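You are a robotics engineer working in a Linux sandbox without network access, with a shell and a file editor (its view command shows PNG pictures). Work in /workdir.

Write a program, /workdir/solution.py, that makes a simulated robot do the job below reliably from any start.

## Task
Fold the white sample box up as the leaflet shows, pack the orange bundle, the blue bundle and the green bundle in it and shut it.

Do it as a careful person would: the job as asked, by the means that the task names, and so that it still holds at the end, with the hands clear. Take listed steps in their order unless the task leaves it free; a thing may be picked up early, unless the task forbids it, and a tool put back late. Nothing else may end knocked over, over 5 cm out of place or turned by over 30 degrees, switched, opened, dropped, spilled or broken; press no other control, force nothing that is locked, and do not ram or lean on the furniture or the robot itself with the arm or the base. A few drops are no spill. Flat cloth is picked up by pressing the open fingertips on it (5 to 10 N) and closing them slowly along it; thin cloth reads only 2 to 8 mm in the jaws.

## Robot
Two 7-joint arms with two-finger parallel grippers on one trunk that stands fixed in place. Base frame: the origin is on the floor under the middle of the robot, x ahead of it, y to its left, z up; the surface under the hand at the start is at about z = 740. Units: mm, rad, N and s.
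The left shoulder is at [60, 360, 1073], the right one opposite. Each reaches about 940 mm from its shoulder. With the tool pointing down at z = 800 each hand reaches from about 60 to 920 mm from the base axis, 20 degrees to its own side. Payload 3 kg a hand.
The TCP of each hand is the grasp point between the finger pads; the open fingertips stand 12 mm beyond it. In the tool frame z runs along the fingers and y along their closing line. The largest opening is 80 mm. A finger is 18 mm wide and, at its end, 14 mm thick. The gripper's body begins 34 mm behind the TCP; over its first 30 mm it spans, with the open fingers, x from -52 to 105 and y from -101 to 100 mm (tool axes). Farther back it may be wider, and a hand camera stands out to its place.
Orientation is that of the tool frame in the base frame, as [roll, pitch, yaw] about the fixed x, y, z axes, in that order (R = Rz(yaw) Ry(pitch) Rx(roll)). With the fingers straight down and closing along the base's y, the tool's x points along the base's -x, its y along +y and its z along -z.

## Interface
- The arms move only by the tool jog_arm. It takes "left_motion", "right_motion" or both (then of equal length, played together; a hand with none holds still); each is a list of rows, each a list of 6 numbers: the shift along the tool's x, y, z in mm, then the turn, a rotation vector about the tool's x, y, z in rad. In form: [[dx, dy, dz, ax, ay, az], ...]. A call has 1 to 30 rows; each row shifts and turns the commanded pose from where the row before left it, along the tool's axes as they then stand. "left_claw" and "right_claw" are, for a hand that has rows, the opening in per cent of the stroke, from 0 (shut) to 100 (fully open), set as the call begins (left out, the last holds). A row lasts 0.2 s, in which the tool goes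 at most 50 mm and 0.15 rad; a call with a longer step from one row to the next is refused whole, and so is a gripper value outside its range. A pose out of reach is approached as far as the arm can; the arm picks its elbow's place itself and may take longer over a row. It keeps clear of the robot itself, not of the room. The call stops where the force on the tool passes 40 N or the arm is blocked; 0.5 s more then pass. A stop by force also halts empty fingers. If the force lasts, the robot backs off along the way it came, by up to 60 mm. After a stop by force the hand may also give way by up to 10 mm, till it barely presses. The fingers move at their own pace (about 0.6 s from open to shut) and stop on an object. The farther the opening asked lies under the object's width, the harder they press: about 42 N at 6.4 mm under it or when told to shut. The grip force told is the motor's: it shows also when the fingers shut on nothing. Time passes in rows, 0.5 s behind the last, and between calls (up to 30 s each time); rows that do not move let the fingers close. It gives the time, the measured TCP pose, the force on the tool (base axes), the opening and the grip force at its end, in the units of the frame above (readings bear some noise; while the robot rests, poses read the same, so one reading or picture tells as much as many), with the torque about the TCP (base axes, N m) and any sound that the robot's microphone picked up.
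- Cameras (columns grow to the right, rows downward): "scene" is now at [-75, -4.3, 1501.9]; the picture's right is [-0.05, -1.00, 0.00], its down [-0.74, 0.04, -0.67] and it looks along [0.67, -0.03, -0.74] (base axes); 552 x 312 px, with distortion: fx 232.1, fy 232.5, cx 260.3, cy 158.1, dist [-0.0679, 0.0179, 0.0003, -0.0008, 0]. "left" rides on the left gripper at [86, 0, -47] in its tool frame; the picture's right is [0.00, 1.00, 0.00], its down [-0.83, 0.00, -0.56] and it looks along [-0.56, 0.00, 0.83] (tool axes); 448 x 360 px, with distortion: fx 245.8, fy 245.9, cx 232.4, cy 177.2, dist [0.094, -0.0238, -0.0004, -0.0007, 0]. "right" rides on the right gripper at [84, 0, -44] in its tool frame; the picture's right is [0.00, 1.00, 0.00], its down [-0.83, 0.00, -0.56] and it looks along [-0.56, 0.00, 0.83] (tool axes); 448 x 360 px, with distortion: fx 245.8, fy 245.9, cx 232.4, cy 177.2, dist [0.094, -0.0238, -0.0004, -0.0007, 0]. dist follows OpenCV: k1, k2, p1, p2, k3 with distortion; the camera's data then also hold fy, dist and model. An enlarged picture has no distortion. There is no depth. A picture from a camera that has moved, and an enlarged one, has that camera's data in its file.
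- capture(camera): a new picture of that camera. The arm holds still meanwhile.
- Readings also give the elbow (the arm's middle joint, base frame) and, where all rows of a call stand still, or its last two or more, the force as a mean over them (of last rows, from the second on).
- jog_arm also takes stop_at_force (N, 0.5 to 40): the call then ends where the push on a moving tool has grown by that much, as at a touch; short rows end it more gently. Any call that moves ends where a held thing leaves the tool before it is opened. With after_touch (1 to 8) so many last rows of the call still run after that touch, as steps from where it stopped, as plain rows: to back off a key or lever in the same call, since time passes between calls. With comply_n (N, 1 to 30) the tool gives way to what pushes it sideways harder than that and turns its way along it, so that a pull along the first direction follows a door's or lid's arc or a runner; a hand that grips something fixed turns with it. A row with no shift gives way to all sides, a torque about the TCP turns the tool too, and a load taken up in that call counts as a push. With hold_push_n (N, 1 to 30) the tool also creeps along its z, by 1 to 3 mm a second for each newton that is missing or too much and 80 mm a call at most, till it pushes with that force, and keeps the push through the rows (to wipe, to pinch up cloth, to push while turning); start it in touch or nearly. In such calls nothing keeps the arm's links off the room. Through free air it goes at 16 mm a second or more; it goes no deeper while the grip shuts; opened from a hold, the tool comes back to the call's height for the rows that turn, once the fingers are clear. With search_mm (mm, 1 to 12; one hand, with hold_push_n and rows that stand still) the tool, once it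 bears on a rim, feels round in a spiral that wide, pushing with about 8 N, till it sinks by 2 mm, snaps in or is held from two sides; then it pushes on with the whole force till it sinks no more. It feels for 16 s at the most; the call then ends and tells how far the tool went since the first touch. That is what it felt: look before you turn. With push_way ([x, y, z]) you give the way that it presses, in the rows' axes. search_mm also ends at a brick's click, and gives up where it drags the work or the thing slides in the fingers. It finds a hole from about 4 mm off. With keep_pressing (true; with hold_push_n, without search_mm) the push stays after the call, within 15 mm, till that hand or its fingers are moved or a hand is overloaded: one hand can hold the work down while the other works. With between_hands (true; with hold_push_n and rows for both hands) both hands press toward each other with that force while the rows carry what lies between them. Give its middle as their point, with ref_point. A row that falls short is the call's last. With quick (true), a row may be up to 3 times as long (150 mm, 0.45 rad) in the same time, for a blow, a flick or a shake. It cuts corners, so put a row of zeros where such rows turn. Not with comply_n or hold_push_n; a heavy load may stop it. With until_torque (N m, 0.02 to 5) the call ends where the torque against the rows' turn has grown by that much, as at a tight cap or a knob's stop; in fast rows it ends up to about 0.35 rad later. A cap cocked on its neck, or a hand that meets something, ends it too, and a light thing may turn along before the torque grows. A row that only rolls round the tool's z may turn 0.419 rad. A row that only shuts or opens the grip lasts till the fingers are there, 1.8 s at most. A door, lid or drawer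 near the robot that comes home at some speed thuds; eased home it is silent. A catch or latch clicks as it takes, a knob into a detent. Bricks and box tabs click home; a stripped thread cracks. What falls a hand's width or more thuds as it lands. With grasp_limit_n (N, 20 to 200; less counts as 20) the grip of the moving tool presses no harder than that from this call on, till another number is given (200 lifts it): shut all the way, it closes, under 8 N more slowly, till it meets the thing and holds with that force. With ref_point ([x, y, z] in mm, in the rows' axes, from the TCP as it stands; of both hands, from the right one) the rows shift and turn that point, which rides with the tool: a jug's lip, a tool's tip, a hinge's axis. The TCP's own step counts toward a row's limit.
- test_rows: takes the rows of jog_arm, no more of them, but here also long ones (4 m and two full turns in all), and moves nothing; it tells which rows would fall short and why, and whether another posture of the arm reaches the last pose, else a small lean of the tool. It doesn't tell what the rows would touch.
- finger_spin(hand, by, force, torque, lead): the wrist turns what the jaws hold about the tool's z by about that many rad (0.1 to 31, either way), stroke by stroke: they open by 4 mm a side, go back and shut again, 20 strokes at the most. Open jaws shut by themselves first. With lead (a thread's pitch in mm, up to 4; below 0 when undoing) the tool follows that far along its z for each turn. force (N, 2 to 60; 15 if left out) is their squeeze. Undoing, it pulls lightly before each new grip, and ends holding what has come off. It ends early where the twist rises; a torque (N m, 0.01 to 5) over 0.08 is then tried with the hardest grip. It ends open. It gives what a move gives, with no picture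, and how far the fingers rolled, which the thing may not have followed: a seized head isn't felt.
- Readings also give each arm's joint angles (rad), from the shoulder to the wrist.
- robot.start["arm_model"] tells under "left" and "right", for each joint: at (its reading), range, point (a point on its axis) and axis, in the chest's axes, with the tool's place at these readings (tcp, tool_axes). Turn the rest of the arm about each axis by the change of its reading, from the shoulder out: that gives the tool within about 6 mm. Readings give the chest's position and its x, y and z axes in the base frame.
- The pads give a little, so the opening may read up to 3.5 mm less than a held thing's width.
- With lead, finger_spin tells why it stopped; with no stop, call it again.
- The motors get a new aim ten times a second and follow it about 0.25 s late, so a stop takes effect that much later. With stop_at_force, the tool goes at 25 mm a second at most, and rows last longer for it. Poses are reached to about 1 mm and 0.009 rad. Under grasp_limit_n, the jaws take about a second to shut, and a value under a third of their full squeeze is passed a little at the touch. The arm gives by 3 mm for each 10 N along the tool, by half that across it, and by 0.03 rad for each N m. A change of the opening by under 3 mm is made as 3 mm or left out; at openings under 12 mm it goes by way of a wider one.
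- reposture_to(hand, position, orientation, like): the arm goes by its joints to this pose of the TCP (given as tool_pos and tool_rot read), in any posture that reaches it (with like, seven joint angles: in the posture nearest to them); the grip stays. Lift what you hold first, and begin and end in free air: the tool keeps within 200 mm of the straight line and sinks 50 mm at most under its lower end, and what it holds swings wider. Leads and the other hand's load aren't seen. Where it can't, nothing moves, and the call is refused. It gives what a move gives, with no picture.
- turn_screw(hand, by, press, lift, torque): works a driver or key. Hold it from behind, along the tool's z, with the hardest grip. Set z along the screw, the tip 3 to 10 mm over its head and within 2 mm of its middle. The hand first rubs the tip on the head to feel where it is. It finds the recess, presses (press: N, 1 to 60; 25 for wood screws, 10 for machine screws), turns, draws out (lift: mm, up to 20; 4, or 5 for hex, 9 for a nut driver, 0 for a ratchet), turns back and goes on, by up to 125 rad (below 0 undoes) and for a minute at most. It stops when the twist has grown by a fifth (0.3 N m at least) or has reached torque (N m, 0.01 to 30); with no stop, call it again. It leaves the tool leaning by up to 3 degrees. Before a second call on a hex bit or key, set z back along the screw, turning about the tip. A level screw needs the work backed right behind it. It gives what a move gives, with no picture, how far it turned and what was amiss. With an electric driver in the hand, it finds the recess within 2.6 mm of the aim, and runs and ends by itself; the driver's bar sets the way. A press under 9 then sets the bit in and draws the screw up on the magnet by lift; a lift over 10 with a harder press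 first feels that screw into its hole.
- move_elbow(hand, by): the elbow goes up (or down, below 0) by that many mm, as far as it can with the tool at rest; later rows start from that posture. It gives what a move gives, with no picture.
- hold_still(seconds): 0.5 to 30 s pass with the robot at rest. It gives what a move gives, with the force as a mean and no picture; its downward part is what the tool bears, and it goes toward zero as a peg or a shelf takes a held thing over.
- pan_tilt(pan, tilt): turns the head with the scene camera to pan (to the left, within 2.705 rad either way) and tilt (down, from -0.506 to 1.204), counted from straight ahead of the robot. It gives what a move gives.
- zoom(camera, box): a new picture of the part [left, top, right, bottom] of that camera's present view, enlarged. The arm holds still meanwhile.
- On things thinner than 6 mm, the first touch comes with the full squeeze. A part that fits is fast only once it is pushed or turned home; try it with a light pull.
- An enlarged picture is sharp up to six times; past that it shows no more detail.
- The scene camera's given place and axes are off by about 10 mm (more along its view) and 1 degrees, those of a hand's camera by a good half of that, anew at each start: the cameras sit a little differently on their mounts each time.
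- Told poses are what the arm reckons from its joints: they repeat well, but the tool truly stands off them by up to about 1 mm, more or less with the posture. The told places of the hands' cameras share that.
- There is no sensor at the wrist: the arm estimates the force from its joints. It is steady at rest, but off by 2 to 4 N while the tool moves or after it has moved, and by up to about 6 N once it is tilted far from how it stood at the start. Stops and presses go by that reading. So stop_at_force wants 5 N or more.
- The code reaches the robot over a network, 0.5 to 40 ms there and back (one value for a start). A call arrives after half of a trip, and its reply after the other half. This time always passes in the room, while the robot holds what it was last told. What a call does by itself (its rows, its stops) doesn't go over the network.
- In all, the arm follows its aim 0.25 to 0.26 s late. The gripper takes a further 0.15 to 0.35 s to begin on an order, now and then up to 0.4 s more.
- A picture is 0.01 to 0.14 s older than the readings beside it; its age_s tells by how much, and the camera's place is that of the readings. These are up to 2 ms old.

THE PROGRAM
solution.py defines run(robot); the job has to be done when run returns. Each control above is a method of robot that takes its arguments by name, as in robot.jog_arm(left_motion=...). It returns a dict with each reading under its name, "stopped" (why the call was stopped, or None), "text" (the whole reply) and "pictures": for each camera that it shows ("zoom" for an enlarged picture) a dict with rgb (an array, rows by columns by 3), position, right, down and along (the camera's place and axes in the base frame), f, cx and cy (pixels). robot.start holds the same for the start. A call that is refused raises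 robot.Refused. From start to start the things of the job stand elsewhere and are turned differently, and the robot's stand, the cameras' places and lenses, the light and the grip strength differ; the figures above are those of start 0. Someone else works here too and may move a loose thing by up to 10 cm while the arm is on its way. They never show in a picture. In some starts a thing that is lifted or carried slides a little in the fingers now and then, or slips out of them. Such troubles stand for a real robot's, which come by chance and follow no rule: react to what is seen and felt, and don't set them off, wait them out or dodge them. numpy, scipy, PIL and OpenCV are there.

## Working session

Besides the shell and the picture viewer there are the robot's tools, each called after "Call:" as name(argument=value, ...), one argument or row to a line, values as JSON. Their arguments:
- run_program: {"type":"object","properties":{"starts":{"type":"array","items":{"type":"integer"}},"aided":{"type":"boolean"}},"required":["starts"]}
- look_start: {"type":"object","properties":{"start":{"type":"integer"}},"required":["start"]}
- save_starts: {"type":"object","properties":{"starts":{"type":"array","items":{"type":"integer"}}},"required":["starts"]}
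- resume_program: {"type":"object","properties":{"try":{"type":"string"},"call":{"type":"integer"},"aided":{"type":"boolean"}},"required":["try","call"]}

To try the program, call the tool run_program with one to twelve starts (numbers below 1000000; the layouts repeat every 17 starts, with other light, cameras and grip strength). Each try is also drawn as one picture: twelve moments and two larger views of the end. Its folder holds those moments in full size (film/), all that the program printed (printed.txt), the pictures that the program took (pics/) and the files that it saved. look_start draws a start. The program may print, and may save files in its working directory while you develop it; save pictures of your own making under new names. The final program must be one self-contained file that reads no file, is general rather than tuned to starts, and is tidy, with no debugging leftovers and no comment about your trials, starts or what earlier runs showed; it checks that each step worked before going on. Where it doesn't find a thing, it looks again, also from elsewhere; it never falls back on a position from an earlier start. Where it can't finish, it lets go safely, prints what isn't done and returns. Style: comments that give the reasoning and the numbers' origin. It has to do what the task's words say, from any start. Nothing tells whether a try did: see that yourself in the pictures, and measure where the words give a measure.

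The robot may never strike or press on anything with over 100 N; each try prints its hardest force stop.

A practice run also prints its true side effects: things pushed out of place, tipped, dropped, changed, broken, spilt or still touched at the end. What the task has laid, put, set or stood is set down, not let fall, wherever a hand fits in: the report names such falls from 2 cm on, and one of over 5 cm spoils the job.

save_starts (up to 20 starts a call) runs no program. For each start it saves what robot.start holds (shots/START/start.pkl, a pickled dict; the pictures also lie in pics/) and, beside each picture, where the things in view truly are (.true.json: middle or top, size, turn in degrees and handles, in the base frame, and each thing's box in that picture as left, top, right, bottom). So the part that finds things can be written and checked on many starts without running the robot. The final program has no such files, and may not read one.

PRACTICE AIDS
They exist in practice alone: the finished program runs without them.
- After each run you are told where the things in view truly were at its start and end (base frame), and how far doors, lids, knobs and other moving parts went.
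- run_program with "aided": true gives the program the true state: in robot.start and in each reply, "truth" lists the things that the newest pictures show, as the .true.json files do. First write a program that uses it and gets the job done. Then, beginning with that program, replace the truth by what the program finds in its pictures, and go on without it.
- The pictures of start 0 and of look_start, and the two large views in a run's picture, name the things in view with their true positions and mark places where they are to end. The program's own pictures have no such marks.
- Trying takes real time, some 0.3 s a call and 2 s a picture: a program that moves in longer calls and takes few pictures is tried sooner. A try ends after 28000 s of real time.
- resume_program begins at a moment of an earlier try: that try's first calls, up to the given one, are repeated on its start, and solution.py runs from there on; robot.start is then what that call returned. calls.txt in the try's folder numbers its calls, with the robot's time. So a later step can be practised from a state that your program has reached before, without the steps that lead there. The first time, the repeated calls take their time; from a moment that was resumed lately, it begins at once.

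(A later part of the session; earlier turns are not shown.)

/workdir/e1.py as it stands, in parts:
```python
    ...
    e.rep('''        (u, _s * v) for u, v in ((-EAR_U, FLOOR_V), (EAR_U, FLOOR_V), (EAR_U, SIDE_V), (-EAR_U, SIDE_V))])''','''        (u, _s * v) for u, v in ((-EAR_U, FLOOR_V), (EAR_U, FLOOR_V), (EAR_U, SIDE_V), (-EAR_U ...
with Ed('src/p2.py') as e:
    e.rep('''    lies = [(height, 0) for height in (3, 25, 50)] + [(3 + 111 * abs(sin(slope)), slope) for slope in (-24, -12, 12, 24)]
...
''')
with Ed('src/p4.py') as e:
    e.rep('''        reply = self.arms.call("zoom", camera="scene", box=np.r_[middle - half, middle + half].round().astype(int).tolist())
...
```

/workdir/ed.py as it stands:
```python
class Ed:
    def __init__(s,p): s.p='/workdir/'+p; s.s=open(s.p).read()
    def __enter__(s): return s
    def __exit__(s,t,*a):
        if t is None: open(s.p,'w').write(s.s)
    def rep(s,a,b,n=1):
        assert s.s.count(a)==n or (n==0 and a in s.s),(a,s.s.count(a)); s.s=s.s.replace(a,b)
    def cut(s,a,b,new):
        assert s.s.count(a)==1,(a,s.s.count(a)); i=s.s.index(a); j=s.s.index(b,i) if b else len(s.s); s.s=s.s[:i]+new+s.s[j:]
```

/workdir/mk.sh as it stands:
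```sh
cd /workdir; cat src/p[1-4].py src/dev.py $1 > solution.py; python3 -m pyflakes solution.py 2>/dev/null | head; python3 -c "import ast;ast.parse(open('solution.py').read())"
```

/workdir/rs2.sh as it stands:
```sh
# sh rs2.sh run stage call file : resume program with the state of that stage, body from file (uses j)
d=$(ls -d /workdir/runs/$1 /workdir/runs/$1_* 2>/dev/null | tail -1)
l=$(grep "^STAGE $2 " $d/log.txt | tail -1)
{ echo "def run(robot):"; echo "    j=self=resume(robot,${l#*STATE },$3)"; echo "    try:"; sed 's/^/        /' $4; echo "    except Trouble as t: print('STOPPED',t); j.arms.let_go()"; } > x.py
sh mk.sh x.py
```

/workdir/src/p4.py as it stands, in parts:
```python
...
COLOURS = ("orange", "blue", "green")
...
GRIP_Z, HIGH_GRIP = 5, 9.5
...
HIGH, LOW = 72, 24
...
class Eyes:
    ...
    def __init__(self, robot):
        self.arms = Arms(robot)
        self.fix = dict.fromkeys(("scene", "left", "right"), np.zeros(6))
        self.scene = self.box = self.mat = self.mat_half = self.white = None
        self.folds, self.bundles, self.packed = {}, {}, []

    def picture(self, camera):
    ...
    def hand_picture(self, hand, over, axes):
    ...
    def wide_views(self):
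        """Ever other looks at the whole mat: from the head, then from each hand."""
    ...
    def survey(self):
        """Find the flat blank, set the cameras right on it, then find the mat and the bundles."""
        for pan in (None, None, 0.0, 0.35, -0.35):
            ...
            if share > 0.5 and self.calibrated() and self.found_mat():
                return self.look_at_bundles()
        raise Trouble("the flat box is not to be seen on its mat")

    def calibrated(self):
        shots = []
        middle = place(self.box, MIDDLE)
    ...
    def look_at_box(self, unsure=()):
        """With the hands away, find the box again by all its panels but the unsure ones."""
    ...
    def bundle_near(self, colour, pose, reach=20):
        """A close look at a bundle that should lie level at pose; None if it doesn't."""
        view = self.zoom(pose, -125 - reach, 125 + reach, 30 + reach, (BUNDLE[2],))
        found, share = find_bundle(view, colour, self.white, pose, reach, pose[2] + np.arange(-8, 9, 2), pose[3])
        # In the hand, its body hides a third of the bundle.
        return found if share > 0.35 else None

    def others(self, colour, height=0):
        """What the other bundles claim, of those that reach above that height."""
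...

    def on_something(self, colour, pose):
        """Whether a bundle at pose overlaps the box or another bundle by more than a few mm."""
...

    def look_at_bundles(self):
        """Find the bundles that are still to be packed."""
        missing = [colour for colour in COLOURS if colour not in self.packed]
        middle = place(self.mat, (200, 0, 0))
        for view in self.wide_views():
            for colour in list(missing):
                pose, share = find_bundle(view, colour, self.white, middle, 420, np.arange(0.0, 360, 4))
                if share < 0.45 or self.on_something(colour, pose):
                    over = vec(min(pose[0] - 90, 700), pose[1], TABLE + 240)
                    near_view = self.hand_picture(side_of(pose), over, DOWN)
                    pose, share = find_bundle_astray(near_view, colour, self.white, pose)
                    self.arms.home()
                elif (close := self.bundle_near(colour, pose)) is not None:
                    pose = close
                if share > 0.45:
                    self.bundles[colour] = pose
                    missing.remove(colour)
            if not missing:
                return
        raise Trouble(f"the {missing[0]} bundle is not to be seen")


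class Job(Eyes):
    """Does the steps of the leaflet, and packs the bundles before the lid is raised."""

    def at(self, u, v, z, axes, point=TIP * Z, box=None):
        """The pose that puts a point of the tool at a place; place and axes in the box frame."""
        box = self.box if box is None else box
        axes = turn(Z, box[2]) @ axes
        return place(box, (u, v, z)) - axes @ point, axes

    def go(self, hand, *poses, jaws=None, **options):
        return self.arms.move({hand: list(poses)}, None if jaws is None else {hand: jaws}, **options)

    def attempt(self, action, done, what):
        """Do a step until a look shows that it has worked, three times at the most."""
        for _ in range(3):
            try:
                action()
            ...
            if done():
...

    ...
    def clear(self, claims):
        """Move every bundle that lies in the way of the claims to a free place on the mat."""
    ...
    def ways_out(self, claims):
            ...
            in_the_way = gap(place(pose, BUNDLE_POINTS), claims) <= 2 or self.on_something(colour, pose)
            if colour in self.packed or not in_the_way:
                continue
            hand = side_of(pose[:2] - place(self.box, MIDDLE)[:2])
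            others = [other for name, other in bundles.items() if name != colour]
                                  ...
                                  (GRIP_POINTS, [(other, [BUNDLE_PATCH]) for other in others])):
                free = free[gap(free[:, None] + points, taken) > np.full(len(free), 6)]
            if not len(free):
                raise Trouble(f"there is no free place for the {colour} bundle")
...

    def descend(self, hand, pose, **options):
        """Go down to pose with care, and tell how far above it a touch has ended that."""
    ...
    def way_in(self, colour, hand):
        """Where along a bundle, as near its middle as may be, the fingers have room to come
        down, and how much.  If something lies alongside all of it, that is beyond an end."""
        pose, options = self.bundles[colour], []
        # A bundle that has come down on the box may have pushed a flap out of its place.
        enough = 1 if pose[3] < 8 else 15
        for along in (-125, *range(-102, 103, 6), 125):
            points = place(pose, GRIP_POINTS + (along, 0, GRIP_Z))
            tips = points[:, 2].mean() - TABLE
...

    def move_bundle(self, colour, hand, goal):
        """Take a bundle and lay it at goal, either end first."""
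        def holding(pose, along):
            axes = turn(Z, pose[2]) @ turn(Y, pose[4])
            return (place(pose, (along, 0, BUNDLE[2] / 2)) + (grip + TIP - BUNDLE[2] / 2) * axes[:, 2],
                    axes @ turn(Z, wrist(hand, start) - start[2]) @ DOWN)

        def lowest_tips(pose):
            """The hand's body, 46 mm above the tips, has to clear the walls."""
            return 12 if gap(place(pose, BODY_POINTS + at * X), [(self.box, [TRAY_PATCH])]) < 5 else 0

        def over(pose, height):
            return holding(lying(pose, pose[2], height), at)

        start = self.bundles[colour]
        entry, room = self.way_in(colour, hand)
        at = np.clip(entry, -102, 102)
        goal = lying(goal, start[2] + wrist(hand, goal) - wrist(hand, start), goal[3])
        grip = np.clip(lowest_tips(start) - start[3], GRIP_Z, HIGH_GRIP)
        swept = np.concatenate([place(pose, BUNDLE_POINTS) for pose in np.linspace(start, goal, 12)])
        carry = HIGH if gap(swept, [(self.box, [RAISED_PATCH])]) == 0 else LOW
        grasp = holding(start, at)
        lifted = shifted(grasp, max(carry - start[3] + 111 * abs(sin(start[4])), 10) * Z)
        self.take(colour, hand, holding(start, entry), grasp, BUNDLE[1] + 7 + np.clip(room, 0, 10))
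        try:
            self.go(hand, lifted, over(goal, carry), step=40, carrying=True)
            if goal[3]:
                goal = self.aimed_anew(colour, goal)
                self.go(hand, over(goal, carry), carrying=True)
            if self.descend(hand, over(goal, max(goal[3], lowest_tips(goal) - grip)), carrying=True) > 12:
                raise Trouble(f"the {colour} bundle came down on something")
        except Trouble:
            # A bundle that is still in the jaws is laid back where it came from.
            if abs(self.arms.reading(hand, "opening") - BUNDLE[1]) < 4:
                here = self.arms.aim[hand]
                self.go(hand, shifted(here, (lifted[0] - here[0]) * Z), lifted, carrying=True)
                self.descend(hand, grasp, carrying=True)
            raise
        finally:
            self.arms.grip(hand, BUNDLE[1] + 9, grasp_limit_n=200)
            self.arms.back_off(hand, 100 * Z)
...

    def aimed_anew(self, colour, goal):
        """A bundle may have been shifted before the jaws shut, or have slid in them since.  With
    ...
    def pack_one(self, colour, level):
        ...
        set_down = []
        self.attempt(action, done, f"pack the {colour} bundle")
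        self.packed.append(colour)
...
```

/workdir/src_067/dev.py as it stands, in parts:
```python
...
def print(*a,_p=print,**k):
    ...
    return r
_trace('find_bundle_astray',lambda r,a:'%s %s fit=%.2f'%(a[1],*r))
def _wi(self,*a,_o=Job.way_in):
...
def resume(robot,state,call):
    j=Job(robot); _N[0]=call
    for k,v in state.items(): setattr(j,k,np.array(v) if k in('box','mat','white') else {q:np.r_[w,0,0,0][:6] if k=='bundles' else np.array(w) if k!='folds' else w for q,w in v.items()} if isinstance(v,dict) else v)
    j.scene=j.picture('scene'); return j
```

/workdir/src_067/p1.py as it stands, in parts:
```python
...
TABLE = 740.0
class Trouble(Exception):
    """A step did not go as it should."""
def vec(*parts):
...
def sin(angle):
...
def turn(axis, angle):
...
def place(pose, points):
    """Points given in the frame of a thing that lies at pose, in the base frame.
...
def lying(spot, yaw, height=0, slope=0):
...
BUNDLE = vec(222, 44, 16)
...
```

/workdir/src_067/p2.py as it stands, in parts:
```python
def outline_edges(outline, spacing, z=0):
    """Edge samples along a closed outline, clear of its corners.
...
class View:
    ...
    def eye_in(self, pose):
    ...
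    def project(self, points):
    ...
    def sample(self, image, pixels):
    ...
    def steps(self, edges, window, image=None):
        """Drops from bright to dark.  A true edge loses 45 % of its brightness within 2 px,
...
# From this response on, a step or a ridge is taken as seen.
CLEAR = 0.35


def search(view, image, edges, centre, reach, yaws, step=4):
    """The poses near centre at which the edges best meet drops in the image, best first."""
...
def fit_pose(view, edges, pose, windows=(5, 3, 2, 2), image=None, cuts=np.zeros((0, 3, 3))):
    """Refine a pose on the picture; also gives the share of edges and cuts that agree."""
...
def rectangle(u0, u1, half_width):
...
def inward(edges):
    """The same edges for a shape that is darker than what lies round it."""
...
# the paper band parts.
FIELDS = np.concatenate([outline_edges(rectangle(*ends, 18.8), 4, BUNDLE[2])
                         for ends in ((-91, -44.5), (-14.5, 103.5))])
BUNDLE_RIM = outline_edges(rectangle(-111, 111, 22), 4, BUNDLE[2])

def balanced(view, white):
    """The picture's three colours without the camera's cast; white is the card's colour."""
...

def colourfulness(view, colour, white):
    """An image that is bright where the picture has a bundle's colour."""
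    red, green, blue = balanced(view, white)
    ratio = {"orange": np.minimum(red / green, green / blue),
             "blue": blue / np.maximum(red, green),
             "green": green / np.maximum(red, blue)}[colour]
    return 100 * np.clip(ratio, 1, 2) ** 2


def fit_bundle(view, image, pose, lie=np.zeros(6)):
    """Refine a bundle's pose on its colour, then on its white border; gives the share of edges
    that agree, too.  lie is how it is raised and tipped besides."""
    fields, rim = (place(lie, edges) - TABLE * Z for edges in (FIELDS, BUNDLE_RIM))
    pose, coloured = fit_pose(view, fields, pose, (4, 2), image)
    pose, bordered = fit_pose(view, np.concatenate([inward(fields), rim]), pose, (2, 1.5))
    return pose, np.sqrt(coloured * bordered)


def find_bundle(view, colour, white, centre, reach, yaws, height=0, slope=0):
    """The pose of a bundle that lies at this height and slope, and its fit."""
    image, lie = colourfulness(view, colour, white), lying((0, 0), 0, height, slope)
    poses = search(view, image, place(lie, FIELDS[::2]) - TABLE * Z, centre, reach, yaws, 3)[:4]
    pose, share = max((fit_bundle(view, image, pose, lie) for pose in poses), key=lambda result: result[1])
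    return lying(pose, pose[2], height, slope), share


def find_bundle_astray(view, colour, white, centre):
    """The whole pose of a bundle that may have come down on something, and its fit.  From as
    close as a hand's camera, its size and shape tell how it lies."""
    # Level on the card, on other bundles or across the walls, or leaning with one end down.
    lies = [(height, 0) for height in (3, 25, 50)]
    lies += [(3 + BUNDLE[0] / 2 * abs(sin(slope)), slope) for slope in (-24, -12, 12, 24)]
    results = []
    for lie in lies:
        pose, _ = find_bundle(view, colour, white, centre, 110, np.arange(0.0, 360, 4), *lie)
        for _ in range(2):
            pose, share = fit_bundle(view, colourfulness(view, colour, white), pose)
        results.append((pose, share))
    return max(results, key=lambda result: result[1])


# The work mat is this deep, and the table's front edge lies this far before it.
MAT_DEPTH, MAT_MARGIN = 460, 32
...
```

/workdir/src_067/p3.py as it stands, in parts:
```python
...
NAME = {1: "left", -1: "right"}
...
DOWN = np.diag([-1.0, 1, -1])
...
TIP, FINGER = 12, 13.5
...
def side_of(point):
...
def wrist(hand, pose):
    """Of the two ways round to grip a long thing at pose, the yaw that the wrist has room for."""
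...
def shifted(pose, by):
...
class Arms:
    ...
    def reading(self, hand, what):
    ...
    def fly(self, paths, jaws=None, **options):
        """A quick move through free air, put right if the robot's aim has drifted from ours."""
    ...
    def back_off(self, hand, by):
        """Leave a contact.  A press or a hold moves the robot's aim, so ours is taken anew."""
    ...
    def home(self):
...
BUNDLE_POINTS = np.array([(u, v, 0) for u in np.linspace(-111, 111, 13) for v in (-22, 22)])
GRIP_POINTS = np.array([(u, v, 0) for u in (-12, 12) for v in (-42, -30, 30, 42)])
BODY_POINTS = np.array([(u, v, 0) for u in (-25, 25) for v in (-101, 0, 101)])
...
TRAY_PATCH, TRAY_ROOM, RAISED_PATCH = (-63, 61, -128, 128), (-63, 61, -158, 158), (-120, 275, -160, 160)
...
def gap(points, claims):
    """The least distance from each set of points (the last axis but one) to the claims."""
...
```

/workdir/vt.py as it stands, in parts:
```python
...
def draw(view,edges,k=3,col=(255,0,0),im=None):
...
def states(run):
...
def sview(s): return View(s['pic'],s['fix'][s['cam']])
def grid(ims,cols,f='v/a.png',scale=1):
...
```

View /workdir/v/a.png

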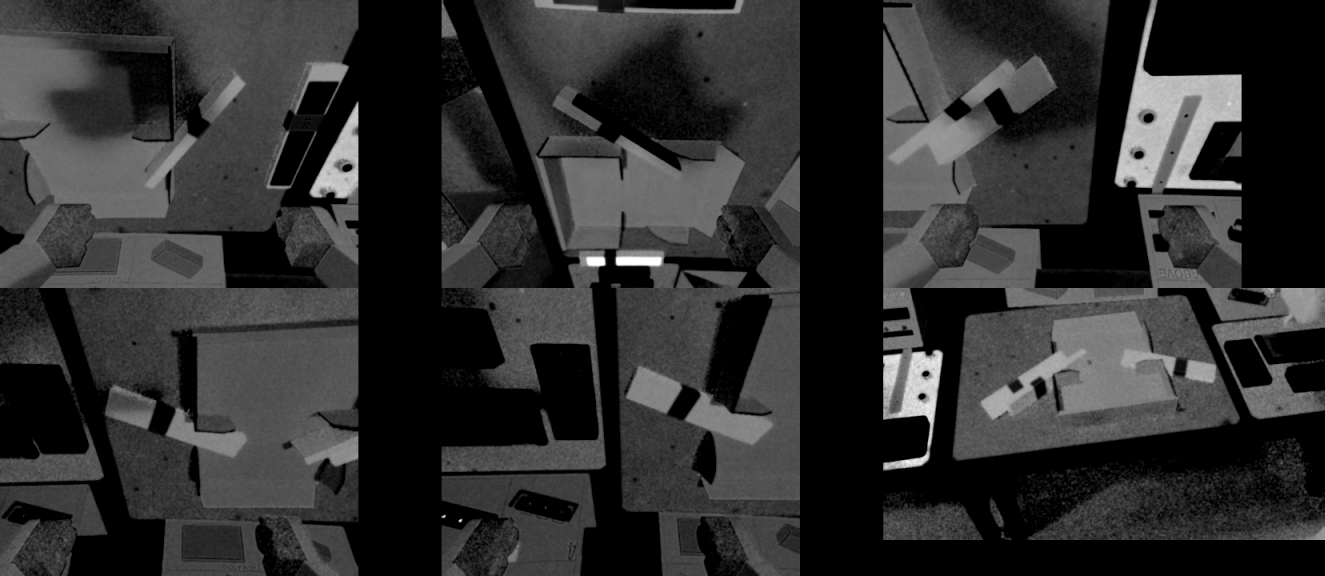

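```bash
cd /workdir && cat > bare.py <<'E'
def paleness(view, white):
    """An image that is bright on a bundle's bare paper, which is a tenth bluer than the card."""
    red, green, blue = balanced(view, white)
    ratio = blue / np.maximum(red, green)
    return 8 * np.sqrt(blue) * np.where(ratio < 1.35, np.minimum(ratio, 1.15), 0.7) ** 8


def section(roll):
    """Width and height of a bundle that is rolled by that much about its length."""
    return BUNDLE[1:] if roll % 180 == 0 else BUNDLE[:0:-1]


def bare_edges(roll, eye):
    """Where the bare paper of a rolled bundle ends, as seen from the eye: at the bundle's
    outline, at its band and at its printed face."""
    edges, printed = [], turn(X, roll)[:, 2]
    for face in {0, 90, -90} - {roll}:
        width, depth = section(roll + face)
        rim = np.concatenate([outline_edges(rectangle(*ends, width / 2), 4, depth / 2)
                              for ends in ((-111, -44.5), (-14.5, 111))])
        rim = rim @ turn(X, face).T + section(roll)[1] / 2 * Z
        sight, outward = eye - rim[:, 0], rim[:, 1] - rim[:, 0]
        ends = (np.sum(sight * outward, 1) < 0) | (outward @ printed > 0.5) | (outward[:, 0] * (rim[:, 0, 0] + 30) < 0)
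        edges.append(rim[ends & (sight @ turn(X, face)[:, 2] > 0)])
    return np.concatenate(edges)


def fit_bare(view, image, pose, roll, lie=np.zeros(6)):
    for windows in ((6, 4), (2, 2)):
        edges = place(lie, bare_edges(roll, view.eye_in(pose))) - TABLE * Z
        pose, share = fit_pose(view, edges, pose, windows, image)
    return pose, share


def find_bare(view, image, centre, reach, yaws, roll, height=0, slope=0):
    lie, results = lying((0, 0), 0, height, slope), []
    for yaw_group in np.array_split(yaws, 1 + len(yaws) // 12):
        edges = bare_edges(roll, view.eye_in((*centre[:2], yaw_group.mean())))
        pose = search(view, image, place(lie, edges[::2]) - TABLE * Z, centre, reach, yaw_group, 3)[0]
        results.append(fit_bare(view, image, pose, roll, lie))
    pose, share = max(results, key=lambda result: result[1])
    return lying(pose, pose[2], height, slope), share
E
cat > t14.py <<'E'
from vt import *
exec(open('bare.py').read())
S=states('075_start1001')
cases=[(336,'or'),(338,'or'),(340,'or'),(342,'or'),(359,'gr'),(361,'gr'),(783,'bl'),(785,'bl'),(787,'bl'),(789,'bl')]
ims=[]
for call,c in cases:
    s=[s for s in S if s['call']==call][0]; v=sview(s); im=paleness(v,s['white']); t=s['T'][c]; t0=time.time()
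    R=[]
    for roll in (180,90,-90):
        p,sh=find_bare(v,im,vec(t[0]+20,t[1]-15),110,np.arange(0.,360,4),roll,3)
        for _ in range(2): p,sh2=fit_bare(v,im,p,roll)
        R.append((sh2,sh,roll,p))
    R.sort(key=lambda r:-r[0]); print(call,t,'%.1fs'%(time.time()-t0),*['| %.2f %.2f %d %s'%(a,b,c,d.round()) for a,b,c,d in R[:2]])
    _,_,roll,p=R[0]; ims.append(draw(v,place(p,bare_edges(roll,v.eye_in(p))),1))
grid(ims,4,scale=0.8)
E
python3 t14.py
```

```text
336 (598, 31, 764, -35, 92) 1.9s | 0.93 0.99 90 [589.  28. 325.  13.  -1.  -5.] | 0.86 0.86 -90 [594.  33. 144.   5.   1.   0.]
338 (598, 31, 764, -35, 92) 1.6s | 0.92 0.90 -90 [597.  39. 324.   7.  -0.   7.] | 0.92 0.92 90 [598.  31. 144.   2.  -0.  -0.]
340 (598, 31, 764, -35, 92) 1.8s | 0.89 0.95 90 [594.  25. 323.  11.  -3.  -2.] | 0.85 0.85 -90 [596.  32. 143.   4.   3.   0.]
342 (598, 31, 764, -35, 92) 1.6s | 0.75 0.75 -90 [601.  30. 327.   6.  -7.  -3.] | 0.43 0.39 90 [530.  81. 143.   4.  -2.   1.]
359 (597, 70, 761, -54, 146) 1.7s | 0.73 0.51 180 [594.  68. 302.  20.  -7.  16.] | 0.60 0.47 -90 [605.  79. 307.  -9.   2.   4.]
361 (597, 70, 761, -54, 146) 1.7s | 0.88 0.89 90 [589.  26. 306.   9.  -2.  -1.] | 0.88 0.76 -90 [589.  26. 306.   9.  -2.  -1.]
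783 (614, -261, 750, 68, 179) 1.7s | 0.85 0.81 180 [ 613. -260.   68.    2.   -1.    0.] | 0.71 0.54 90 [ 595. -253.   69.    1.   -3.   52.]
785 (614, -261, 750, 68, 179) 1.8s | 0.82 0.73 180 [ 612. -261.   68.    4.   -1.   -0.] | 0.51 0.47 90 [ 635. -370.  361.   25.  -22.    2.]
787 (614, -261, 750, 68, 179) 1.6s | 0.82 0.73 180 [ 613. -260.   68.    2.   -2.    1.] | 0.50 0.45 90 [ 732. -310.  166.   15.  -15.  -20.]
789 (614, -261, 750, 68, 179) 1.5s | 0.96 0.91 180 [ 612. -260.   68.    1.   -2.    4.] | 0.54 0.44 90 [ 599. -267.   69.  -11.    2.    1.]
```

```bash
cd /workdir && grep -h "SEE look_at_bundles.*find_bundle " runs/06[38]*/log.txt | awk '{print $NF}' | sort | uniq -c | awk '{printf "%s:%s ",$2,$1}'; echo; grep -h "SEE bundle_near.*find_bundle " runs/06[38]*/log.txt | awk '{print $NF}' | sort | uniq -c | awk '{printf "%s:%s ",$2,$1}'; echo; grep -h "find_bundle_astray" runs/0[5-7]*/log.txt | awk '{print $NF}' | tr '\n' ' '
```

```text
0.64:1 0.65:19 0.66:7 0.67:8 0.68:6 0.69:33 0.70:40 0.71:6 0.72:10 0.73:15 0.74:19 0.75:23 0.76:14 0.77:13 0.78:10 0.79:5 0.80:4 0.81:6 0.82:8 0.83:3 0.84:2 0.85:1 0.86:1 0.87:7 0.88:7 0.92:1 0.93:4 0.94:4 0.97:5 0.98:10 0.99:31 1.00:29 
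0.48:1 0.50:1 0.51:2 0.52:1 0.53:4 0.54:7 0.55:3 0.56:2 0.57:2 0.58:2 0.59:1 0.60:2 0.61:3 0.63:4 0.65:2 0.66:2 0.67:3 0.68:4 0.69:3 0.71:2 0.75:1 0.76:2 0.77:6 0.78:30 0.79:16 0.80:18 0.81:11 0.82:2 0.83:13 0.84:12 0.85:19 0.86:16 0.87:13 0.88:18 0.89:16 0.90:18 0.91:10 0.92:11 0.93:5 0.94:11 0.95:13 0.96:3 0.97:9 0.98:6 0.99:25 1.00:75 
fit=0.85 fit=0.91 fit=0.86 fit=0.89 fit=0.92 fit=0.92 fit=0.84 fit=0.87 fit=0.89 fit=0.84 
```

```bash
cd /workdir && python3 - <<'E'
from ed import Ed
s=open('src/p2.py').read()
a=s.index('def colourfulness('); b=s.index('# The work mat is this deep')
new='''def colourfulness(view, colour, white):
    """An image that is bright where the picture has a bundle's colour."""
    red, green, blue = balanced(view, white)
    ratio = {"orange": np.minimum(red / green, green / blue),
             "blue": blue / np.maximum(red, green),
             "green": green / np.maximum(red, blue)}[colour]
    return 100 * np.clip(ratio, 1, 2) ** 2


def paleness(view, white):
    """An image that is bright on a bundle's bare paper, which is a tenth bluer than the card."""
    red, green, blue = balanced(view, white)
    ratio = blue / np.maximum(red, green)
    return 8 * np.sqrt(blue) * np.where(ratio < 1.35, np.minimum(ratio, 1.15), 0.7) ** 8


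# A bundle that slips may turn over as it falls.  Its pose then still is that of the side which
# it lies on, and its flip tells how far its print is turned about its length: 0, 180 or +-90.
def section(flip):
    """The width and the height of a bundle."""
    return BUNDLE[1:] if flip % 180 == 0 else BUNDLE[:0:-1]


def bare_edges(flip, eye):
    """Where the bare paper of a flipped bundle ends as seen from the eye: at its outline or its
    print, and at the band, which goes all the way round."""
    outline, band = [], []
    for face in {0, 90, -90} - {flip}:
        width, depth = section(flip + face)
        rim, strip = (outline_edges(rectangle(*ends, width / 2), spacing, depth / 2) @ turn(X, face).T
                      + section(flip)[1] / 2 * Z for ends, spacing in (((-111, 111), 4), (BAND, 2)))
        sight, outward = eye - rim[:, 0], rim[:, 1] - rim[:, 0]
        if sight[0] @ turn(X, face)[:, 2] > 0.2 * np.linalg.norm(sight[0]):
            last = (np.sum(sight * outward, 1) < 0) | (outward @ turn(X, flip)[:, 2] > 0.5)
            outline.append(rim[last & ((rim[:, 0, 0] < BAND[0]) | (rim[:, 0, 0] > BAND[1]))])
            band.append(inward(strip[np.abs(strip[:, 1, 0] - strip[:, 0, 0]) > 0.5]))
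    return np.concatenate(outline), np.concatenate(band)


def fit_bundle(view, image, pose, flip, lie=np.zeros(6)):
    """Refine a bundle's pose; gives the share of edges that agree, too.  lie is how it is raised
    and tipped besides."""
    def laid(*edges):
        return place(lie, np.concatenate(edges)) - TABLE * Z

    if flip:
        outline, band = bare_edges(flip, view.eye_in(pose))
        pose, share = fit_pose(view, laid(outline, band), pose, (6, 4, 2, 2), image)
        # Only the band tells it from other pale strips.
        return pose, np.sqrt(share * np.mean(view.steps(place(pose, laid(band)), 1, image)[2] > CLEAR))
    pose, coloured = fit_pose(view, laid(FIELDS), pose, (4, 2), image)
    pose, bordered = fit_pose(view, laid(inward(FIELDS), BUNDLE_RIM), pose, (2, 1.5))
    return pose, np.sqrt(coloured * bordered)


def find_bundle(view, colour, white, centre, reach, yaws, flip=0, height=0, slope=0, free=False):
    """The pose of a bundle that lies at this height and slope, or near them if free, and its fit."""
    image = paleness(view, white) if flip else colourfulness(view, colour, white)
    lie, poses = lying((0, 0), 0, height, slope), []
    # Which of the bare sides show depends on the yaw.
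    for group in np.array_split(yaws, 1 + len(yaws) // 12 if flip else 1):
        edges = np.concatenate(bare_edges(flip, view.eye_in((*centre[:2], group.mean())))) if flip else FIELDS
        poses += search(view, image, place(lie, edges[::2]) - TABLE * Z, centre, reach, group, 3)[:1 if flip else 4]
    pose, share = max((fit_bundle(view, image, pose, flip, lie) for pose in poses), key=lambda result: result[1])
    pose = lying(pose, pose[2], height, slope)
    for _ in range(2 * free):
        pose, share = fit_bundle(view, image, pose, flip)
    return pose, share


def find_bundle_astray(view, colour, white, centre):
    """The whole pose, the fit and the flip of a bundle that may have fallen on something.  From
    as close as a hand's camera, its size and shape tell how it lies."""
    def found(flip, *lie):
        # The narrow top of a bundle on its edge tells too little for a free fit.
        return (*find_bundle(view, colour, white, centre, 110, ALL_ROUND, flip, *lie, flip % 180 == 0), flip)

    # Level on the card, on other bundles or across the walls, or leaning with one end down.
    lies = [(height, 0) for height in (3, 25, 50)]
    lies += [(3 + BUNDLE[0] / 2 * abs(sin(slope)), slope) for slope in (-24, -12, 12, 24)]
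    results = [found(0, *lie) for lie in lies]
    if max(share for _, share, _ in results) < 0.75:
        results += [found(flip, *lie) for flip in (180, 90, -90) for lie in lies]
    pose, share, flip = max(results, key=lambda result: result[1])
    if flip % 180:
        # Of the two upright faces, the one toward the camera either has the print or hasn't.
        side = np.sign(view.eye_in(pose)[1])
        face = view.project(place(pose, [[(u, side * 8, 22) for u in range(-90, 91, 10)]]))
        flip = side * (-90 if np.median(view.sample(colourfulness(view, colour, white), face)) > 130 else 90)
    return pose, share, int(flip)


'''
open('src/p2.py','w').write(s[:a]+new+s[b:])
with Ed('src/p2.py') as e:
    e.rep("""FIELDS = np.concatenate([outline_edges(rectangle(*ends, 18.8), 4, BUNDLE[2])
                         for ends in ((-91, -44.5), (-14.5, 103.5))])
""","""BAND = (-44.5, -14.5)
FIELDS = np.concatenate([outline_edges(rectangle(*ends, 18.8), 4, BUNDLE[2])
                         for ends in ((-91, BAND[0]), (BAND[1], 103.5))])
""")
    e.rep("""CLEAR = 0.35
""","""CLEAR = 0.35
ALL_ROUND = np.arange(0.0, 360, 4)
""")
E
cat > t14.py <<'E'
from vt import *
S=states('075_start1001')
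cases=[(336,'or'),(338,'or'),(340,'or'),(342,'or'),(359,'gr'),(361,'gr'),(783,'bl'),(785,'bl'),(787,'bl'),(789,'bl')]
N={'or':'orange','gr':'green','bl':'blue'}
def one(case):
    call,c=case
    s=[s for s in S if s['call']==call][0]; v=sview(s); t=s['T'][c]; t0=time.time()
    p,sh,f=find_bundle_astray(v,N[c],s['white'],vec(t[0]+20,t[1]-15))
    return '%d %s %.1fs %s %.2f %d'%(call,t,time.time()-t0,p.round(),sh,f)
from multiprocessing import Pool
print(os.cpu_count())
with Pool(4) as P: print('\n'.join(P.map(one,cases)))
for s in [s for s in S if s['where'][:2]==['run','zoom']]:
    if s['call'] in range(337,780) and s['call']>360: continue
    v=sview(s); t0=time.time()
    print(s['call'],[s['T'][c] for c in N],*['\n   %d %s %.2f'%(f,r[0][:3].round(),r[1]) for f in (180,90,-90) for r in [find_bundle(v,'blue',s['white'],vec(620,-70),420,ALL_ROUND,f)]],'%.1fs'%(time.time()-t0))
E
python3 t14.py
```

```text
2
336 (598, 31, 764, -35, 92) 26.5s [596.  33. 325.   3.   0.   0.] 1.00 -90
338 (598, 31, 764, -35, 92) 26.1s [596.  33. 324.   3.   0.   0.] 0.95 90
340 (598, 31, 764, -35, 92) 26.8s [596.  32. 325.   3.   0.   0.] 0.97 -90
342 (598, 31, 764, -35, 92) 27.1s [597.  33. 324.   3.   0.   0.] 0.88 -90
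359 (597, 70, 761, -54, 146) 26.7s [596.  74. 306.   3.   0.   0.] 0.72 -90
361 (597, 70, 761, -54, 146) 26.4s [591.  25. 306.   3.   0.   0.] 0.95 -90
783 (614, -261, 750, 68, 179) 26.3s [ 613. -260.   68.    2.   -1.    0.] 0.93 180
785 (614, -261, 750, 68, 179) 26.2s [ 603. -268.   66.   19.    3.   -3.] 0.99 180
787 (614, -261, 750, 68, 179) 12.1s [ 613. -260.   68.    2.   -2.    1.] 0.91 180
789 (614, -261, 750, 68, 179) 11.8s [ 613. -271.   69.   17.    2.    3.] 0.99 180
334 [(598, 31, 764, -35, 92), (611, 210, 748, -1, 0), (588, -371, 748, 0, 0)] 
   180 [ 585. -370.  360.] 0.86 
   90 [599.  33. 325.] 1.00 
   -90 [600.  33. 325.] 0.89 2.6s
357 [(593, 22, 765, -54, 91), (597, 70, 761, -54, 146), (588, -371, 748, 0, 0)] 
   180 [ 585. -370.  360.] 0.88 
   90 [594.  24. 307.] 0.86 
   -90 [406. 284.  90.] 0.72 2.6s
781 [(593, 24, 765, -55, 91), (598, 72, 760, -55, 149), (614, -261, 750, 68, 179)] 
   180 [ 615. -262.   67.] 0.92 
   90 [ 602. -256.   67.] 0.87 
   -90 [ 602. -256.   67.] 0.76 2.5s
```

```bash
cd /workdir && python3 - <<'E'
from ed import Ed
with Ed('src/p2.py') as e:
    e.rep("""    ratio = blue / np.maximum(red, green)
    return 8 * np.sqrt(blue) * np.where(ratio < 1.35, np.minimum(ratio, 1.15), 0.7) ** 8
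""","""    ratio = blue / np.maximum(red, green)
    # Blue print, with its blurred fringe, is far bluer than that.
    ratio[cv2.dilate(ratio, np.ones((5, 5), np.uint8)) > 1.35] = 0.7
    return 8 * np.sqrt(blue) * np.minimum(ratio, 1.15) ** 8
""")
s=open('src/p2.py').read()
a=s.index('def fit_bundle('); b=s.index('# The work mat is this deep')
new='''def bare_share(view, image, pose, flip):
    """How well a flipped bundle at pose agrees with the picture; other pale strips lack the band."""
    return np.sqrt(np.prod([np.mean(view.steps(place(pose, edges), 1, image)[2] > CLEAR)
                            for edges in bare_edges(flip, view.eye_in(pose))]))


def fit_bundle(view, image, pose, flip, lie=np.zeros(6)):
    """Refine a bundle's pose; gives the share of edges that agree, too.  lie is how it is raised
    and tipped besides."""
    def laid(*edges):
        return place(lie, np.concatenate(edges)) - TABLE * Z

    if flip:
        pose, _ = fit_pose(view, laid(*bare_edges(flip, view.eye_in(pose))), pose, (6, 4, 2, 2), image)
        return pose, bare_share(view, image, np.r_[pose, lie[len(pose):]], flip)
    pose, coloured = fit_pose(view, laid(FIELDS), pose, (4, 2), image)
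    pose, bordered = fit_pose(view, laid(inward(FIELDS), BUNDLE_RIM), pose, (2, 1.5))
    return pose, np.sqrt(coloured * bordered)


def find_bundle(view, colour, white, centre, reach, yaws, flip=0, height=0, slope=0):
    """The pose of a bundle that lies at this height and slope, and its fit."""
    image = paleness(view, white) if flip else colourfulness(view, colour, white)
    lie, poses = lying((0, 0), 0, height, slope), []
    # Which of the bare sides show depends on the yaw.
    for group in np.array_split(yaws, 1 + len(yaws) // 12 if flip else 1):
        edges = np.concatenate(bare_edges(flip, view.eye_in((*centre[:2], group.mean())))) if flip else FIELDS
        poses += search(view, image, place(lie, edges[::2]) - TABLE * Z, centre, reach, group, 3)[:1 if flip else 4]
    pose, share = max((fit_bundle(view, image, pose, flip, lie) for pose in poses), key=lambda result: result[1])
    return lying(pose, pose[2], height, slope), share


def find_bundle_astray(view, witness, colour, white, centre):
    """The whole pose, the fit and the flip of a bundle that may have fallen on something.

    From as close as a hand's camera, the size and shape of its print tell how it lies.  Its
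    bare paper shows less sharply, so there the view of a witness has to agree.
    """
    # Level on the card, on other bundles or across the walls, or leaning with one end down.
    lies = [(height, 0) for height in (3, 25, 50)]
    lies += [(3 + BUNDLE[0] / 2 * abs(sin(slope)), slope) for slope in (-24, -12, 12, 24)]
    coloured, pale, pale_too = colourfulness(view, colour, white), paleness(view, white), paleness(witness, white)
    results = []
    for flip, lie in itertools.product((0, 180, 90, -90), lies):
        fits = [find_bundle(view, colour, white, centre, 110, ALL_ROUND, flip, *lie)]
        for _ in range(2):
            fits.append(fit_bundle(view, pale if flip else coloured, fits[-1][0], flip))
        if flip:
            results += [(pose, (share + bare_share(witness, pale_too, pose, flip)) / 2, flip) for pose, share in fits]
        else:
            results.append((*fits[-1], 0))
        pose, share, flip = max(results, key=lambda result: result[1])
        if lie == lies[-1] and not flip and share > 0.75:
            break
    if flip % 180:
        # Of the two upright faces, the one toward the camera either has the print or hasn't.
        side = np.sign(view.eye_in(pose)[1])
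        face = view.project(place(pose, [[(u, side * 8, 22) for u in range(-90, 91, 10)]]))
        flip = int(side) * (-90 if np.median(view.sample(coloured, face)) > 130 else 90)
    return pose, share, flip


'''
open('src/p2.py','w').write(s[:a]+new+s[b:])
E
cat > t14.py <<'E'
from vt import *
S=states('075_start1001')
cases=[(336,'or'),(340,'or'),(359,'gr'),(783,'bl'),(785,'bl'),(789,'bl')]
N={'or':'orange','gr':'green','bl':'blue'}
def one(case):
    call,c=case
    s=[s for s in S if s['call']==call][0]; v=sview(s); t=s['T'][c]; t0=time.time()
    w=sview([s for s in S if s['call']<call and s['cam']=='scene'][-1])
    p,sh,f=find_bundle_astray(v,w,N[c],s['white'],vec(t[0]+20,t[1]-15))
    return '%d %s %.1fs %s %.2f %d'%(call,t,time.time()-t0,p.round(),sh,f)
from multiprocessing import Pool
with Pool(2) as P: print('\n'.join(P.map(one,cases)))
for s in [s for s in S if s['where'][:2]==['run','zoom']]:
    if s['call'] in range(337,780) and s['call']>360: continue
    v=sview(s); t0=time.time()
    print(s['call'],[s['T'][c] for c in N],*['\n   %d %s %.2f'%(f,r[0][:3].round(),r[1]) for f in (180,90,-90) for r in [find_bundle(v,'blue',s['white'],vec(620,-70),420,ALL_ROUND,f)]],'%.1fs'%(time.time()-t0))
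E
python3 t14.py
```

```text
336 (598, 31, 764, -35, 92) 15.7s [596.  33. 325.   3.   0.   0.] 1.00 -90
340 (598, 31, 764, -35, 92) 15.6s [596.  32. 325.   3.   0.   0.] 0.99 -90
359 (597, 70, 761, -54, 146) 16.3s [605.  71. 301.   1.  -8.   7.] 0.74 -90
783 (614, -261, 750, 68, 179) 16.7s [ 613. -261.   67.    3.    0.    0.] 0.90 180
785 (614, -261, 750, 68, 179) 16.6s [ 612. -262.   68.    4.   -1.   -1.] 0.90 180
789 (614, -261, 750, 68, 179) 14.9s [ 613. -262.   68.    3.    0.    0.] 0.94 180
334 [(598, 31, 764, -35, 92), (611, 210, 748, -1, 0), (588, -371, 748, 0, 0)] 
   180 [ 710. -418.  271.] 0.70 
   90 [599.  33. 325.] 1.00 
   -90 [600.  33. 325.] 0.87 2.6s
357 [(593, 22, 765, -54, 91), (597, 70, 761, -54, 146), (588, -371, 748, 0, 0)] 
   180 [610.  73. 307.] 0.75 
   90 [594.  24. 307.] 0.85 
   -90 [406. 284.  90.] 0.74 2.6s
781 [(593, 24, 765, -55, 91), (598, 72, 760, -55, 149), (614, -261, 750, 68, 179)] 
   180 [ 615. -262.   67.] 0.89 
   90 [ 602. -256.   67.] 0.88 
   -90 [ 602. -256.   67.] 0.80 2.7s
```

```bash
cd /workdir && python3 - <<'E'
from ed import Ed
with Ed('src/p2.py') as e:
    e.rep('''    """How well a flipped bundle at pose agrees with the picture; other pale strips lack the band."""
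    return np.sqrt(np.prod([np.mean(view.steps(place(pose, edges), 1, image)[2] > CLEAR)
                            for edges in bare_edges(flip, view.eye_in(pose))]))
''','''    """How well a flipped bundle at pose agrees with the picture.  Other pale strips lack the
    band, which is all but black in the image."""
    outline, band = (view.steps(place(pose, edges), 1, image)[2] for edges in bare_edges(flip, view.eye_in(pose)))
    return np.sqrt(np.mean(outline > CLEAR) * np.mean(band > 1))
''')
with Ed('src/p4.py') as e:
    e.rep("""        self.folds, self.bundles, self.packed = {}, {}, []
""","""        self.folds, self.bundles, self.flips, self.packed = {}, {}, dict.fromkeys(COLOURS, 0), []
""")
    e.rep("""        found, share = find_bundle(view, colour, self.white, pose, reach, pose[2] + np.arange(-8, 9, 2), pose[3])
""","""        yaws = pose[2] + np.arange(-8, 9, 2)
        found, share = find_bundle(view, colour, self.white, pose, reach, yaws, self.flips[colour], pose[3])
""")
    e.cut('''    def look_at_bundles(self):''','''class Job(Eyes):''','''    def look_at_bundles(self):
        """Find the bundles that are still to be packed."""
        missing = [colour for colour in COLOURS if colour not in self.packed]
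        for view in self.wide_views():
            missing = [colour for colour in missing if not self.found_bundle(colour, view)]
            if not missing:
                return
        raise Trouble(f"the {missing[0]} bundle is not to be seen")

    def found_bundle(self, colour, view):
        pose, share = find_bundle(view, colour, self.white, place(self.mat, (200, 0, 0)), 420, ALL_ROUND)
        # Print that lies flat agrees by two thirds or more.
        if share > 0.6 and not self.on_something(colour, pose):
            self.flips[colour] = 0
            close = self.bundle_near(colour, pose)
            self.bundles[colour] = pose if close is None else close
            return True
        if share < 0.45:
            halves = place(self.mat, [(200, side * (self.mat_half - 200), 0) for side in NAME])
            bare = [find_bundle(view, colour, self.white, half, 200, ALL_ROUND, flip)
                    for half in halves for flip in (180, 90)]
            pose, _ = max((pose, share + 0.2), *bare, key=lambda result: result[1])
        # From a little to its side, one upright face shows as well.
        over = vec(min(pose[0] - 90, 700), pose[1] + 70 * np.sign(sin(2 * pose[2])), TABLE + 240)
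        near_view = self.hand_picture(side_of(over), over, DOWN)
        pose, share, flip = find_bundle_astray(near_view, view, colour, self.white, pose)
        self.arms.home()
        if share < (0.6 if flip else 0.45):
            return False
        self.bundles[colour], self.flips[colour] = pose, flip
        return True


''')
E
grep -n "def cut" -A6 ed.py; sed -i 's/np.arange(0.0, 360, 4)/ALL_ROUND/' src/p4.py; python3 t14.py; sed -n '/def found_bundle/,/^class Job/p' src/p4.py | tail -8
```

```text
8:    def cut(s,a,b,new):
9-        assert s.s.count(a)==1,(a,s.s.count(a)); i=s.s.index(a); j=s.s.index(b,i) if b else len(s.s); s.s=s.s[:i]+new+s.s[j:]
336 (598, 31, 764, -35, 92) 15.9s [596.  33. 325.   3.   0.   0.] 0.98 -90
340 (598, 31, 764, -35, 92) 15.5s [596.  32. 325.   3.   0.   0.] 0.99 -90
359 (597, 70, 761, -54, 146) 16.2s [620.  84. 303.   1.  -5.  30.] 0.71 -90
783 (614, -261, 750, 68, 179) 16.5s [ 613. -260.   68.    2.   -1.    0.] 0.90 180
785 (614, -261, 750, 68, 179) 16.8s [ 613. -262.   67.    3.    0.    0.] 0.90 180
789 (614, -261, 750, 68, 179) 15.1s [ 613. -262.   68.    3.    0.    0.] 0.93 180
334 [(598, 31, 764, -35, 92), (611, 210, 748, -1, 0), (588, -371, 748, 0, 0)] 
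   180 [ 710. -418.  271.] 0.64 
   90 [599.  33. 325.] 1.00 
   -90 [600.  33. 325.] 0.84 2.7s
357 [(593, 22, 765, -54, 91), (597, 70, 761, -54, 146), (588, -371, 748, 0, 0)] 
   180 [610.  73. 307.] 0.65 
   90 [594.  24. 307.] 0.82 
   -90 [597.  75. 307.] 0.66 2.6s
781 [(593, 24, 765, -55, 91), (598, 72, 760, -55, 149), (614, -261, 750, 68, 179)] 
   180 [ 615. -262.   67.] 0.89 
   90 [ 602. -256.   67.] 0.88 
   -90 [ 602. -256.   67.] 0.80 2.6s
        self.arms.home()
        if share < (0.6 if flip else 0.45):
            return False
        self.bundles[colour], self.flips[colour] = pose, flip
        return True


class Job(Eyes):
```

```bash
cd /workdir && python3 - <<'E'
from ed import Ed
with Ed('src/p4.py') as e:
    e.rep('''    def attempt(self, action, done, what):
        """Do a step until a look shows that it has worked, three times at the most."""
        for _ in range(3):
''','''    def attempt(self, action, done, what, tries=3):
        """Do a step until a look shows that it has worked."""
        for _ in range(tries):
''')
    e.rep("""            if colour in self.packed or not in_the_way:
                continue
""","""            if colour in self.packed or not (in_the_way or self.on_edge(colour)):
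                continue
""")
    e.rep("""                free = free[gap(free[:, None] + points, taken) > np.full(len(free), 6)]
""","""                free = free[gap(free[:, None] + points, taken) > np.full(len(free), 20 if self.on_edge(colour) else 6)]
""")
    e.rep('''    def others(self, colour, height=0):''','''    def on_edge(self, colour):
        return self.flips[colour] % 180 != 0

    def others(self, colour, height=0):''')
    e.rep("""        pose, options = self.bundles[colour], []
""","""        pose, options = self.bundles[colour], []
        fingers = GRIP_POINTS - np.sign(GRIP_POINTS) * Y * (BUNDLE[1] - section(self.flips[colour])[0]) / 2
""")
    e.rep("place(pose, GRIP_POINTS + (along, 0, GRIP_Z))","place(pose, fingers + (along, 0, GRIP_Z))")
    e.cut("    def move_bundle(self","    def aimed_anew",'''    def move_bundle(self, colour, hand, goal):
        """Take a bundle and lay it flat at goal, either end first."""
        def holding(pose, along):
            axes = turn(Z, pose[2]) @ turn(Y, pose[4])
            # Where one side of it lies lower, the tips go down with that side.
            above = grip + TIP - height / 2 - width / 2 * abs(sin(pose[5]))
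            return (place(pose, (along, 0, height / 2)) + above * axes[:, 2],
                    axes @ turn(Z, wrist(hand, start) - start[2]) @ DOWN)

        def lowest_tips(pose):
            """The hand's body, 46 mm above the tips, has to clear the walls."""
            return 12 if gap(place(pose, BODY_POINTS + at * X), [(self.box, [TRAY_PATCH])]) < 5 else 0

        def over(pose, level):
            return holding(lying(pose, pose[2], level), at)

        start, (width, height) = self.bundles[colour], section(self.flips[colour])
        entry, room = self.way_in(colour, hand)
        at = np.clip(entry, -102, 102)
        yaw = start[2] + wrist(hand, goal) - wrist(hand, start)
        # A bundle on its edge is set down 30 mm off, and tipped onto its back from there.
        backward = sin(self.flips[colour]) * turn(Z, yaw)[:, 1]
        goal = lying(goal[:2] - 30 * backward[:2], yaw, goal[3])
        grip = np.clip(lowest_tips(start) - start[3], GRIP_Z, HIGH_GRIP) + (height - BUNDLE[2]) / 2
        swept = np.concatenate([place(pose, BUNDLE_POINTS) for pose in np.linspace(start, goal, 12)])
        carry = HIGH if gap(swept, [(self.box, [RAISED_PATCH])]) == 0 else LOW
        grasp = holding(start, at)
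        lifted = shifted(grasp, max(carry - start[3] + 111 * abs(sin(start[4])), 10) * Z)
        self.take(colour, hand, holding(start, entry), grasp, width, np.clip(room, 0, BUNDLE[1] + 10 - width))
        try:
            self.go(hand, lifted, over(goal, carry), step=40, carrying=True)
            if goal[3]:
                goal = self.aimed_anew(colour, goal)
                self.go(hand, over(goal, carry), carrying=True)
            if self.descend(hand, over(goal, max(goal[3], lowest_tips(goal) - grip)), carrying=True) > 12:
                raise Trouble(f"the {colour} bundle came down on something")
        except Trouble:
            # A bundle that is still in the jaws is laid back where it came from.
            if abs(self.arms.reading(hand, "opening") - width) < 4:
                here = self.arms.aim[hand]
                self.go(hand, shifted(here, (lifted[0] - here[0]) * Z), lifted, carrying=True)
                self.descend(hand, grasp, carrying=True)
            raise
        else:
            if self.on_edge(colour):
                # As a loose fork round its top 10 mm, the jaws lead it well past its tipping point.
                self.arms.grip(hand, width + 18)
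                top = over(goal, height - 10 - grip)
                self.go(hand, top, shifted(top, 45 * backward), step=5)
        finally:
            self.arms.grip(hand, width + 9, grasp_limit_n=200)
            self.arms.back_off(hand, 100 * Z)

    def take(self, colour, hand, entry, grasp, width, room):
        """Come down at entry, go on to grasp, which pushes aside what lies too close, and grip."""
        self.arms.fly({hand: [shifted(entry, 90 * Z), shifted(entry, 30 * Z)]}, {hand: width + 7 + room})
        if self.descend(hand, entry) > 3:
            raise Trouble(f"the fingers met something on the way down to the {colour} bundle")
        self.go(hand, grasp, step=5)
        if abs(self.arms.grip(hand, 0, grasp_limit_n=25) - width) > 4:
            raise Trouble(f"the {colour} bundle is not between the jaws")

''')
    e.rep("""            self.look_at_bundles()
            self.look_at_box()
            self.move_bundle(colour""","""            self.look_at_bundles()
            if self.on_edge(colour):
                self.clear([])
            self.look_at_box()
            self.move_bundle(colour""")
    e.rep("""f"pack the {colour} bundle")""","""f"pack the {colour} bundle", tries=5)""")
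with Ed('src/dev.py') as e:
    e.rep("'%s %s fit=%.2f'%(a[1],*r)","'%s %s fit=%.2f flip %d'%(a[2],*r)")
    e.rep("if k!='folds' else w","if k not in('folds','flips') else w")
E
python3 - <<'E'
import numpy as np
from scipy.spatial.transform import Rotation as R
# printed normal for flip=+90
print(R.from_rotvec([np.pi/2,0,0]).apply([0,0,1]).round())
E
grep -n "^DROP\|run:.*zoom" runs/075_start1001/log.txt | head -4; grep -n "^#33[0-6]" runs/075_start1001/log.txt | cut -c1-100
```

```text
[ 0. -1.  0.]
23:DROP orange from [ 95. 231.   6.] row 6 -> (598, 31, 764, -35, 92) box (529, -113, -1, 0)
44:DROP green from [ 82. 322.  -0.] row 6 -> (597, 70, 761, -54, 146) box (529, -114, -1, 0)
65:DROP blue from [  58. -258.    1.] row 8 -> (548, -176, 782, 51, 18) box (529, -114, -1, 0)
98:DROP blue from [  95. -189.    9.] row 9 -> (559, -168, 782, 62, 17) box (529, -114, -1, 0)
19:#330 t530 let_go:679 l F[ 0  0 -1] d[ 0.   0.1 -0.1] o68.6
20:#331 t531 let_go:680 l F[1 0 0] d[ 0.   0.1 -0.3] o68.6
21:#332 t532 let_go:681 l F[ 2  0 -1] d[-0.5 -0.1  0.6] o68.6
22:#333 t535 home:686 l F[ 1  0 -1] d[ 0.2 -0.6 -0.6] o68.6 r F[-1 -2  3] d[ 0.5 -0.5 -0.5] o79.8
24:#335 t539 hand_picture:802 l F[ 2  0 -1] d[ 1.1 -0.6 -0.4] o79.6
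```

```bash
cd /workdir && printf 'j.look_at_box()\nj.pack_one("orange",3)\n' > b.py; sh rs2.sh 068_start1001 pack 333 b.py; grep -n " 33[0-9] \|^1[6-9] \|^2[0-2] " runs/075_start1001/calls.txt | head; sed -n 330,336p runs/075_start1001/calls.txt
```

```text
16:16 30.2 s jog_arm
17:17 30.3 s capture
18:18 32.2 s jog_arm
19:19 32.2 s capture
20:20 35.6 s jog_arm
21:21 35.6 s capture
22:22 38.9 s jog_arm
330 529.5 s jog_arm
331 530.8 s jog_arm
332 531.9 s jog_arm
333 535.3 s jog_arm
334 535.3 s zoom
335 538.8 s jog_arm
336 538.9 s capture
```

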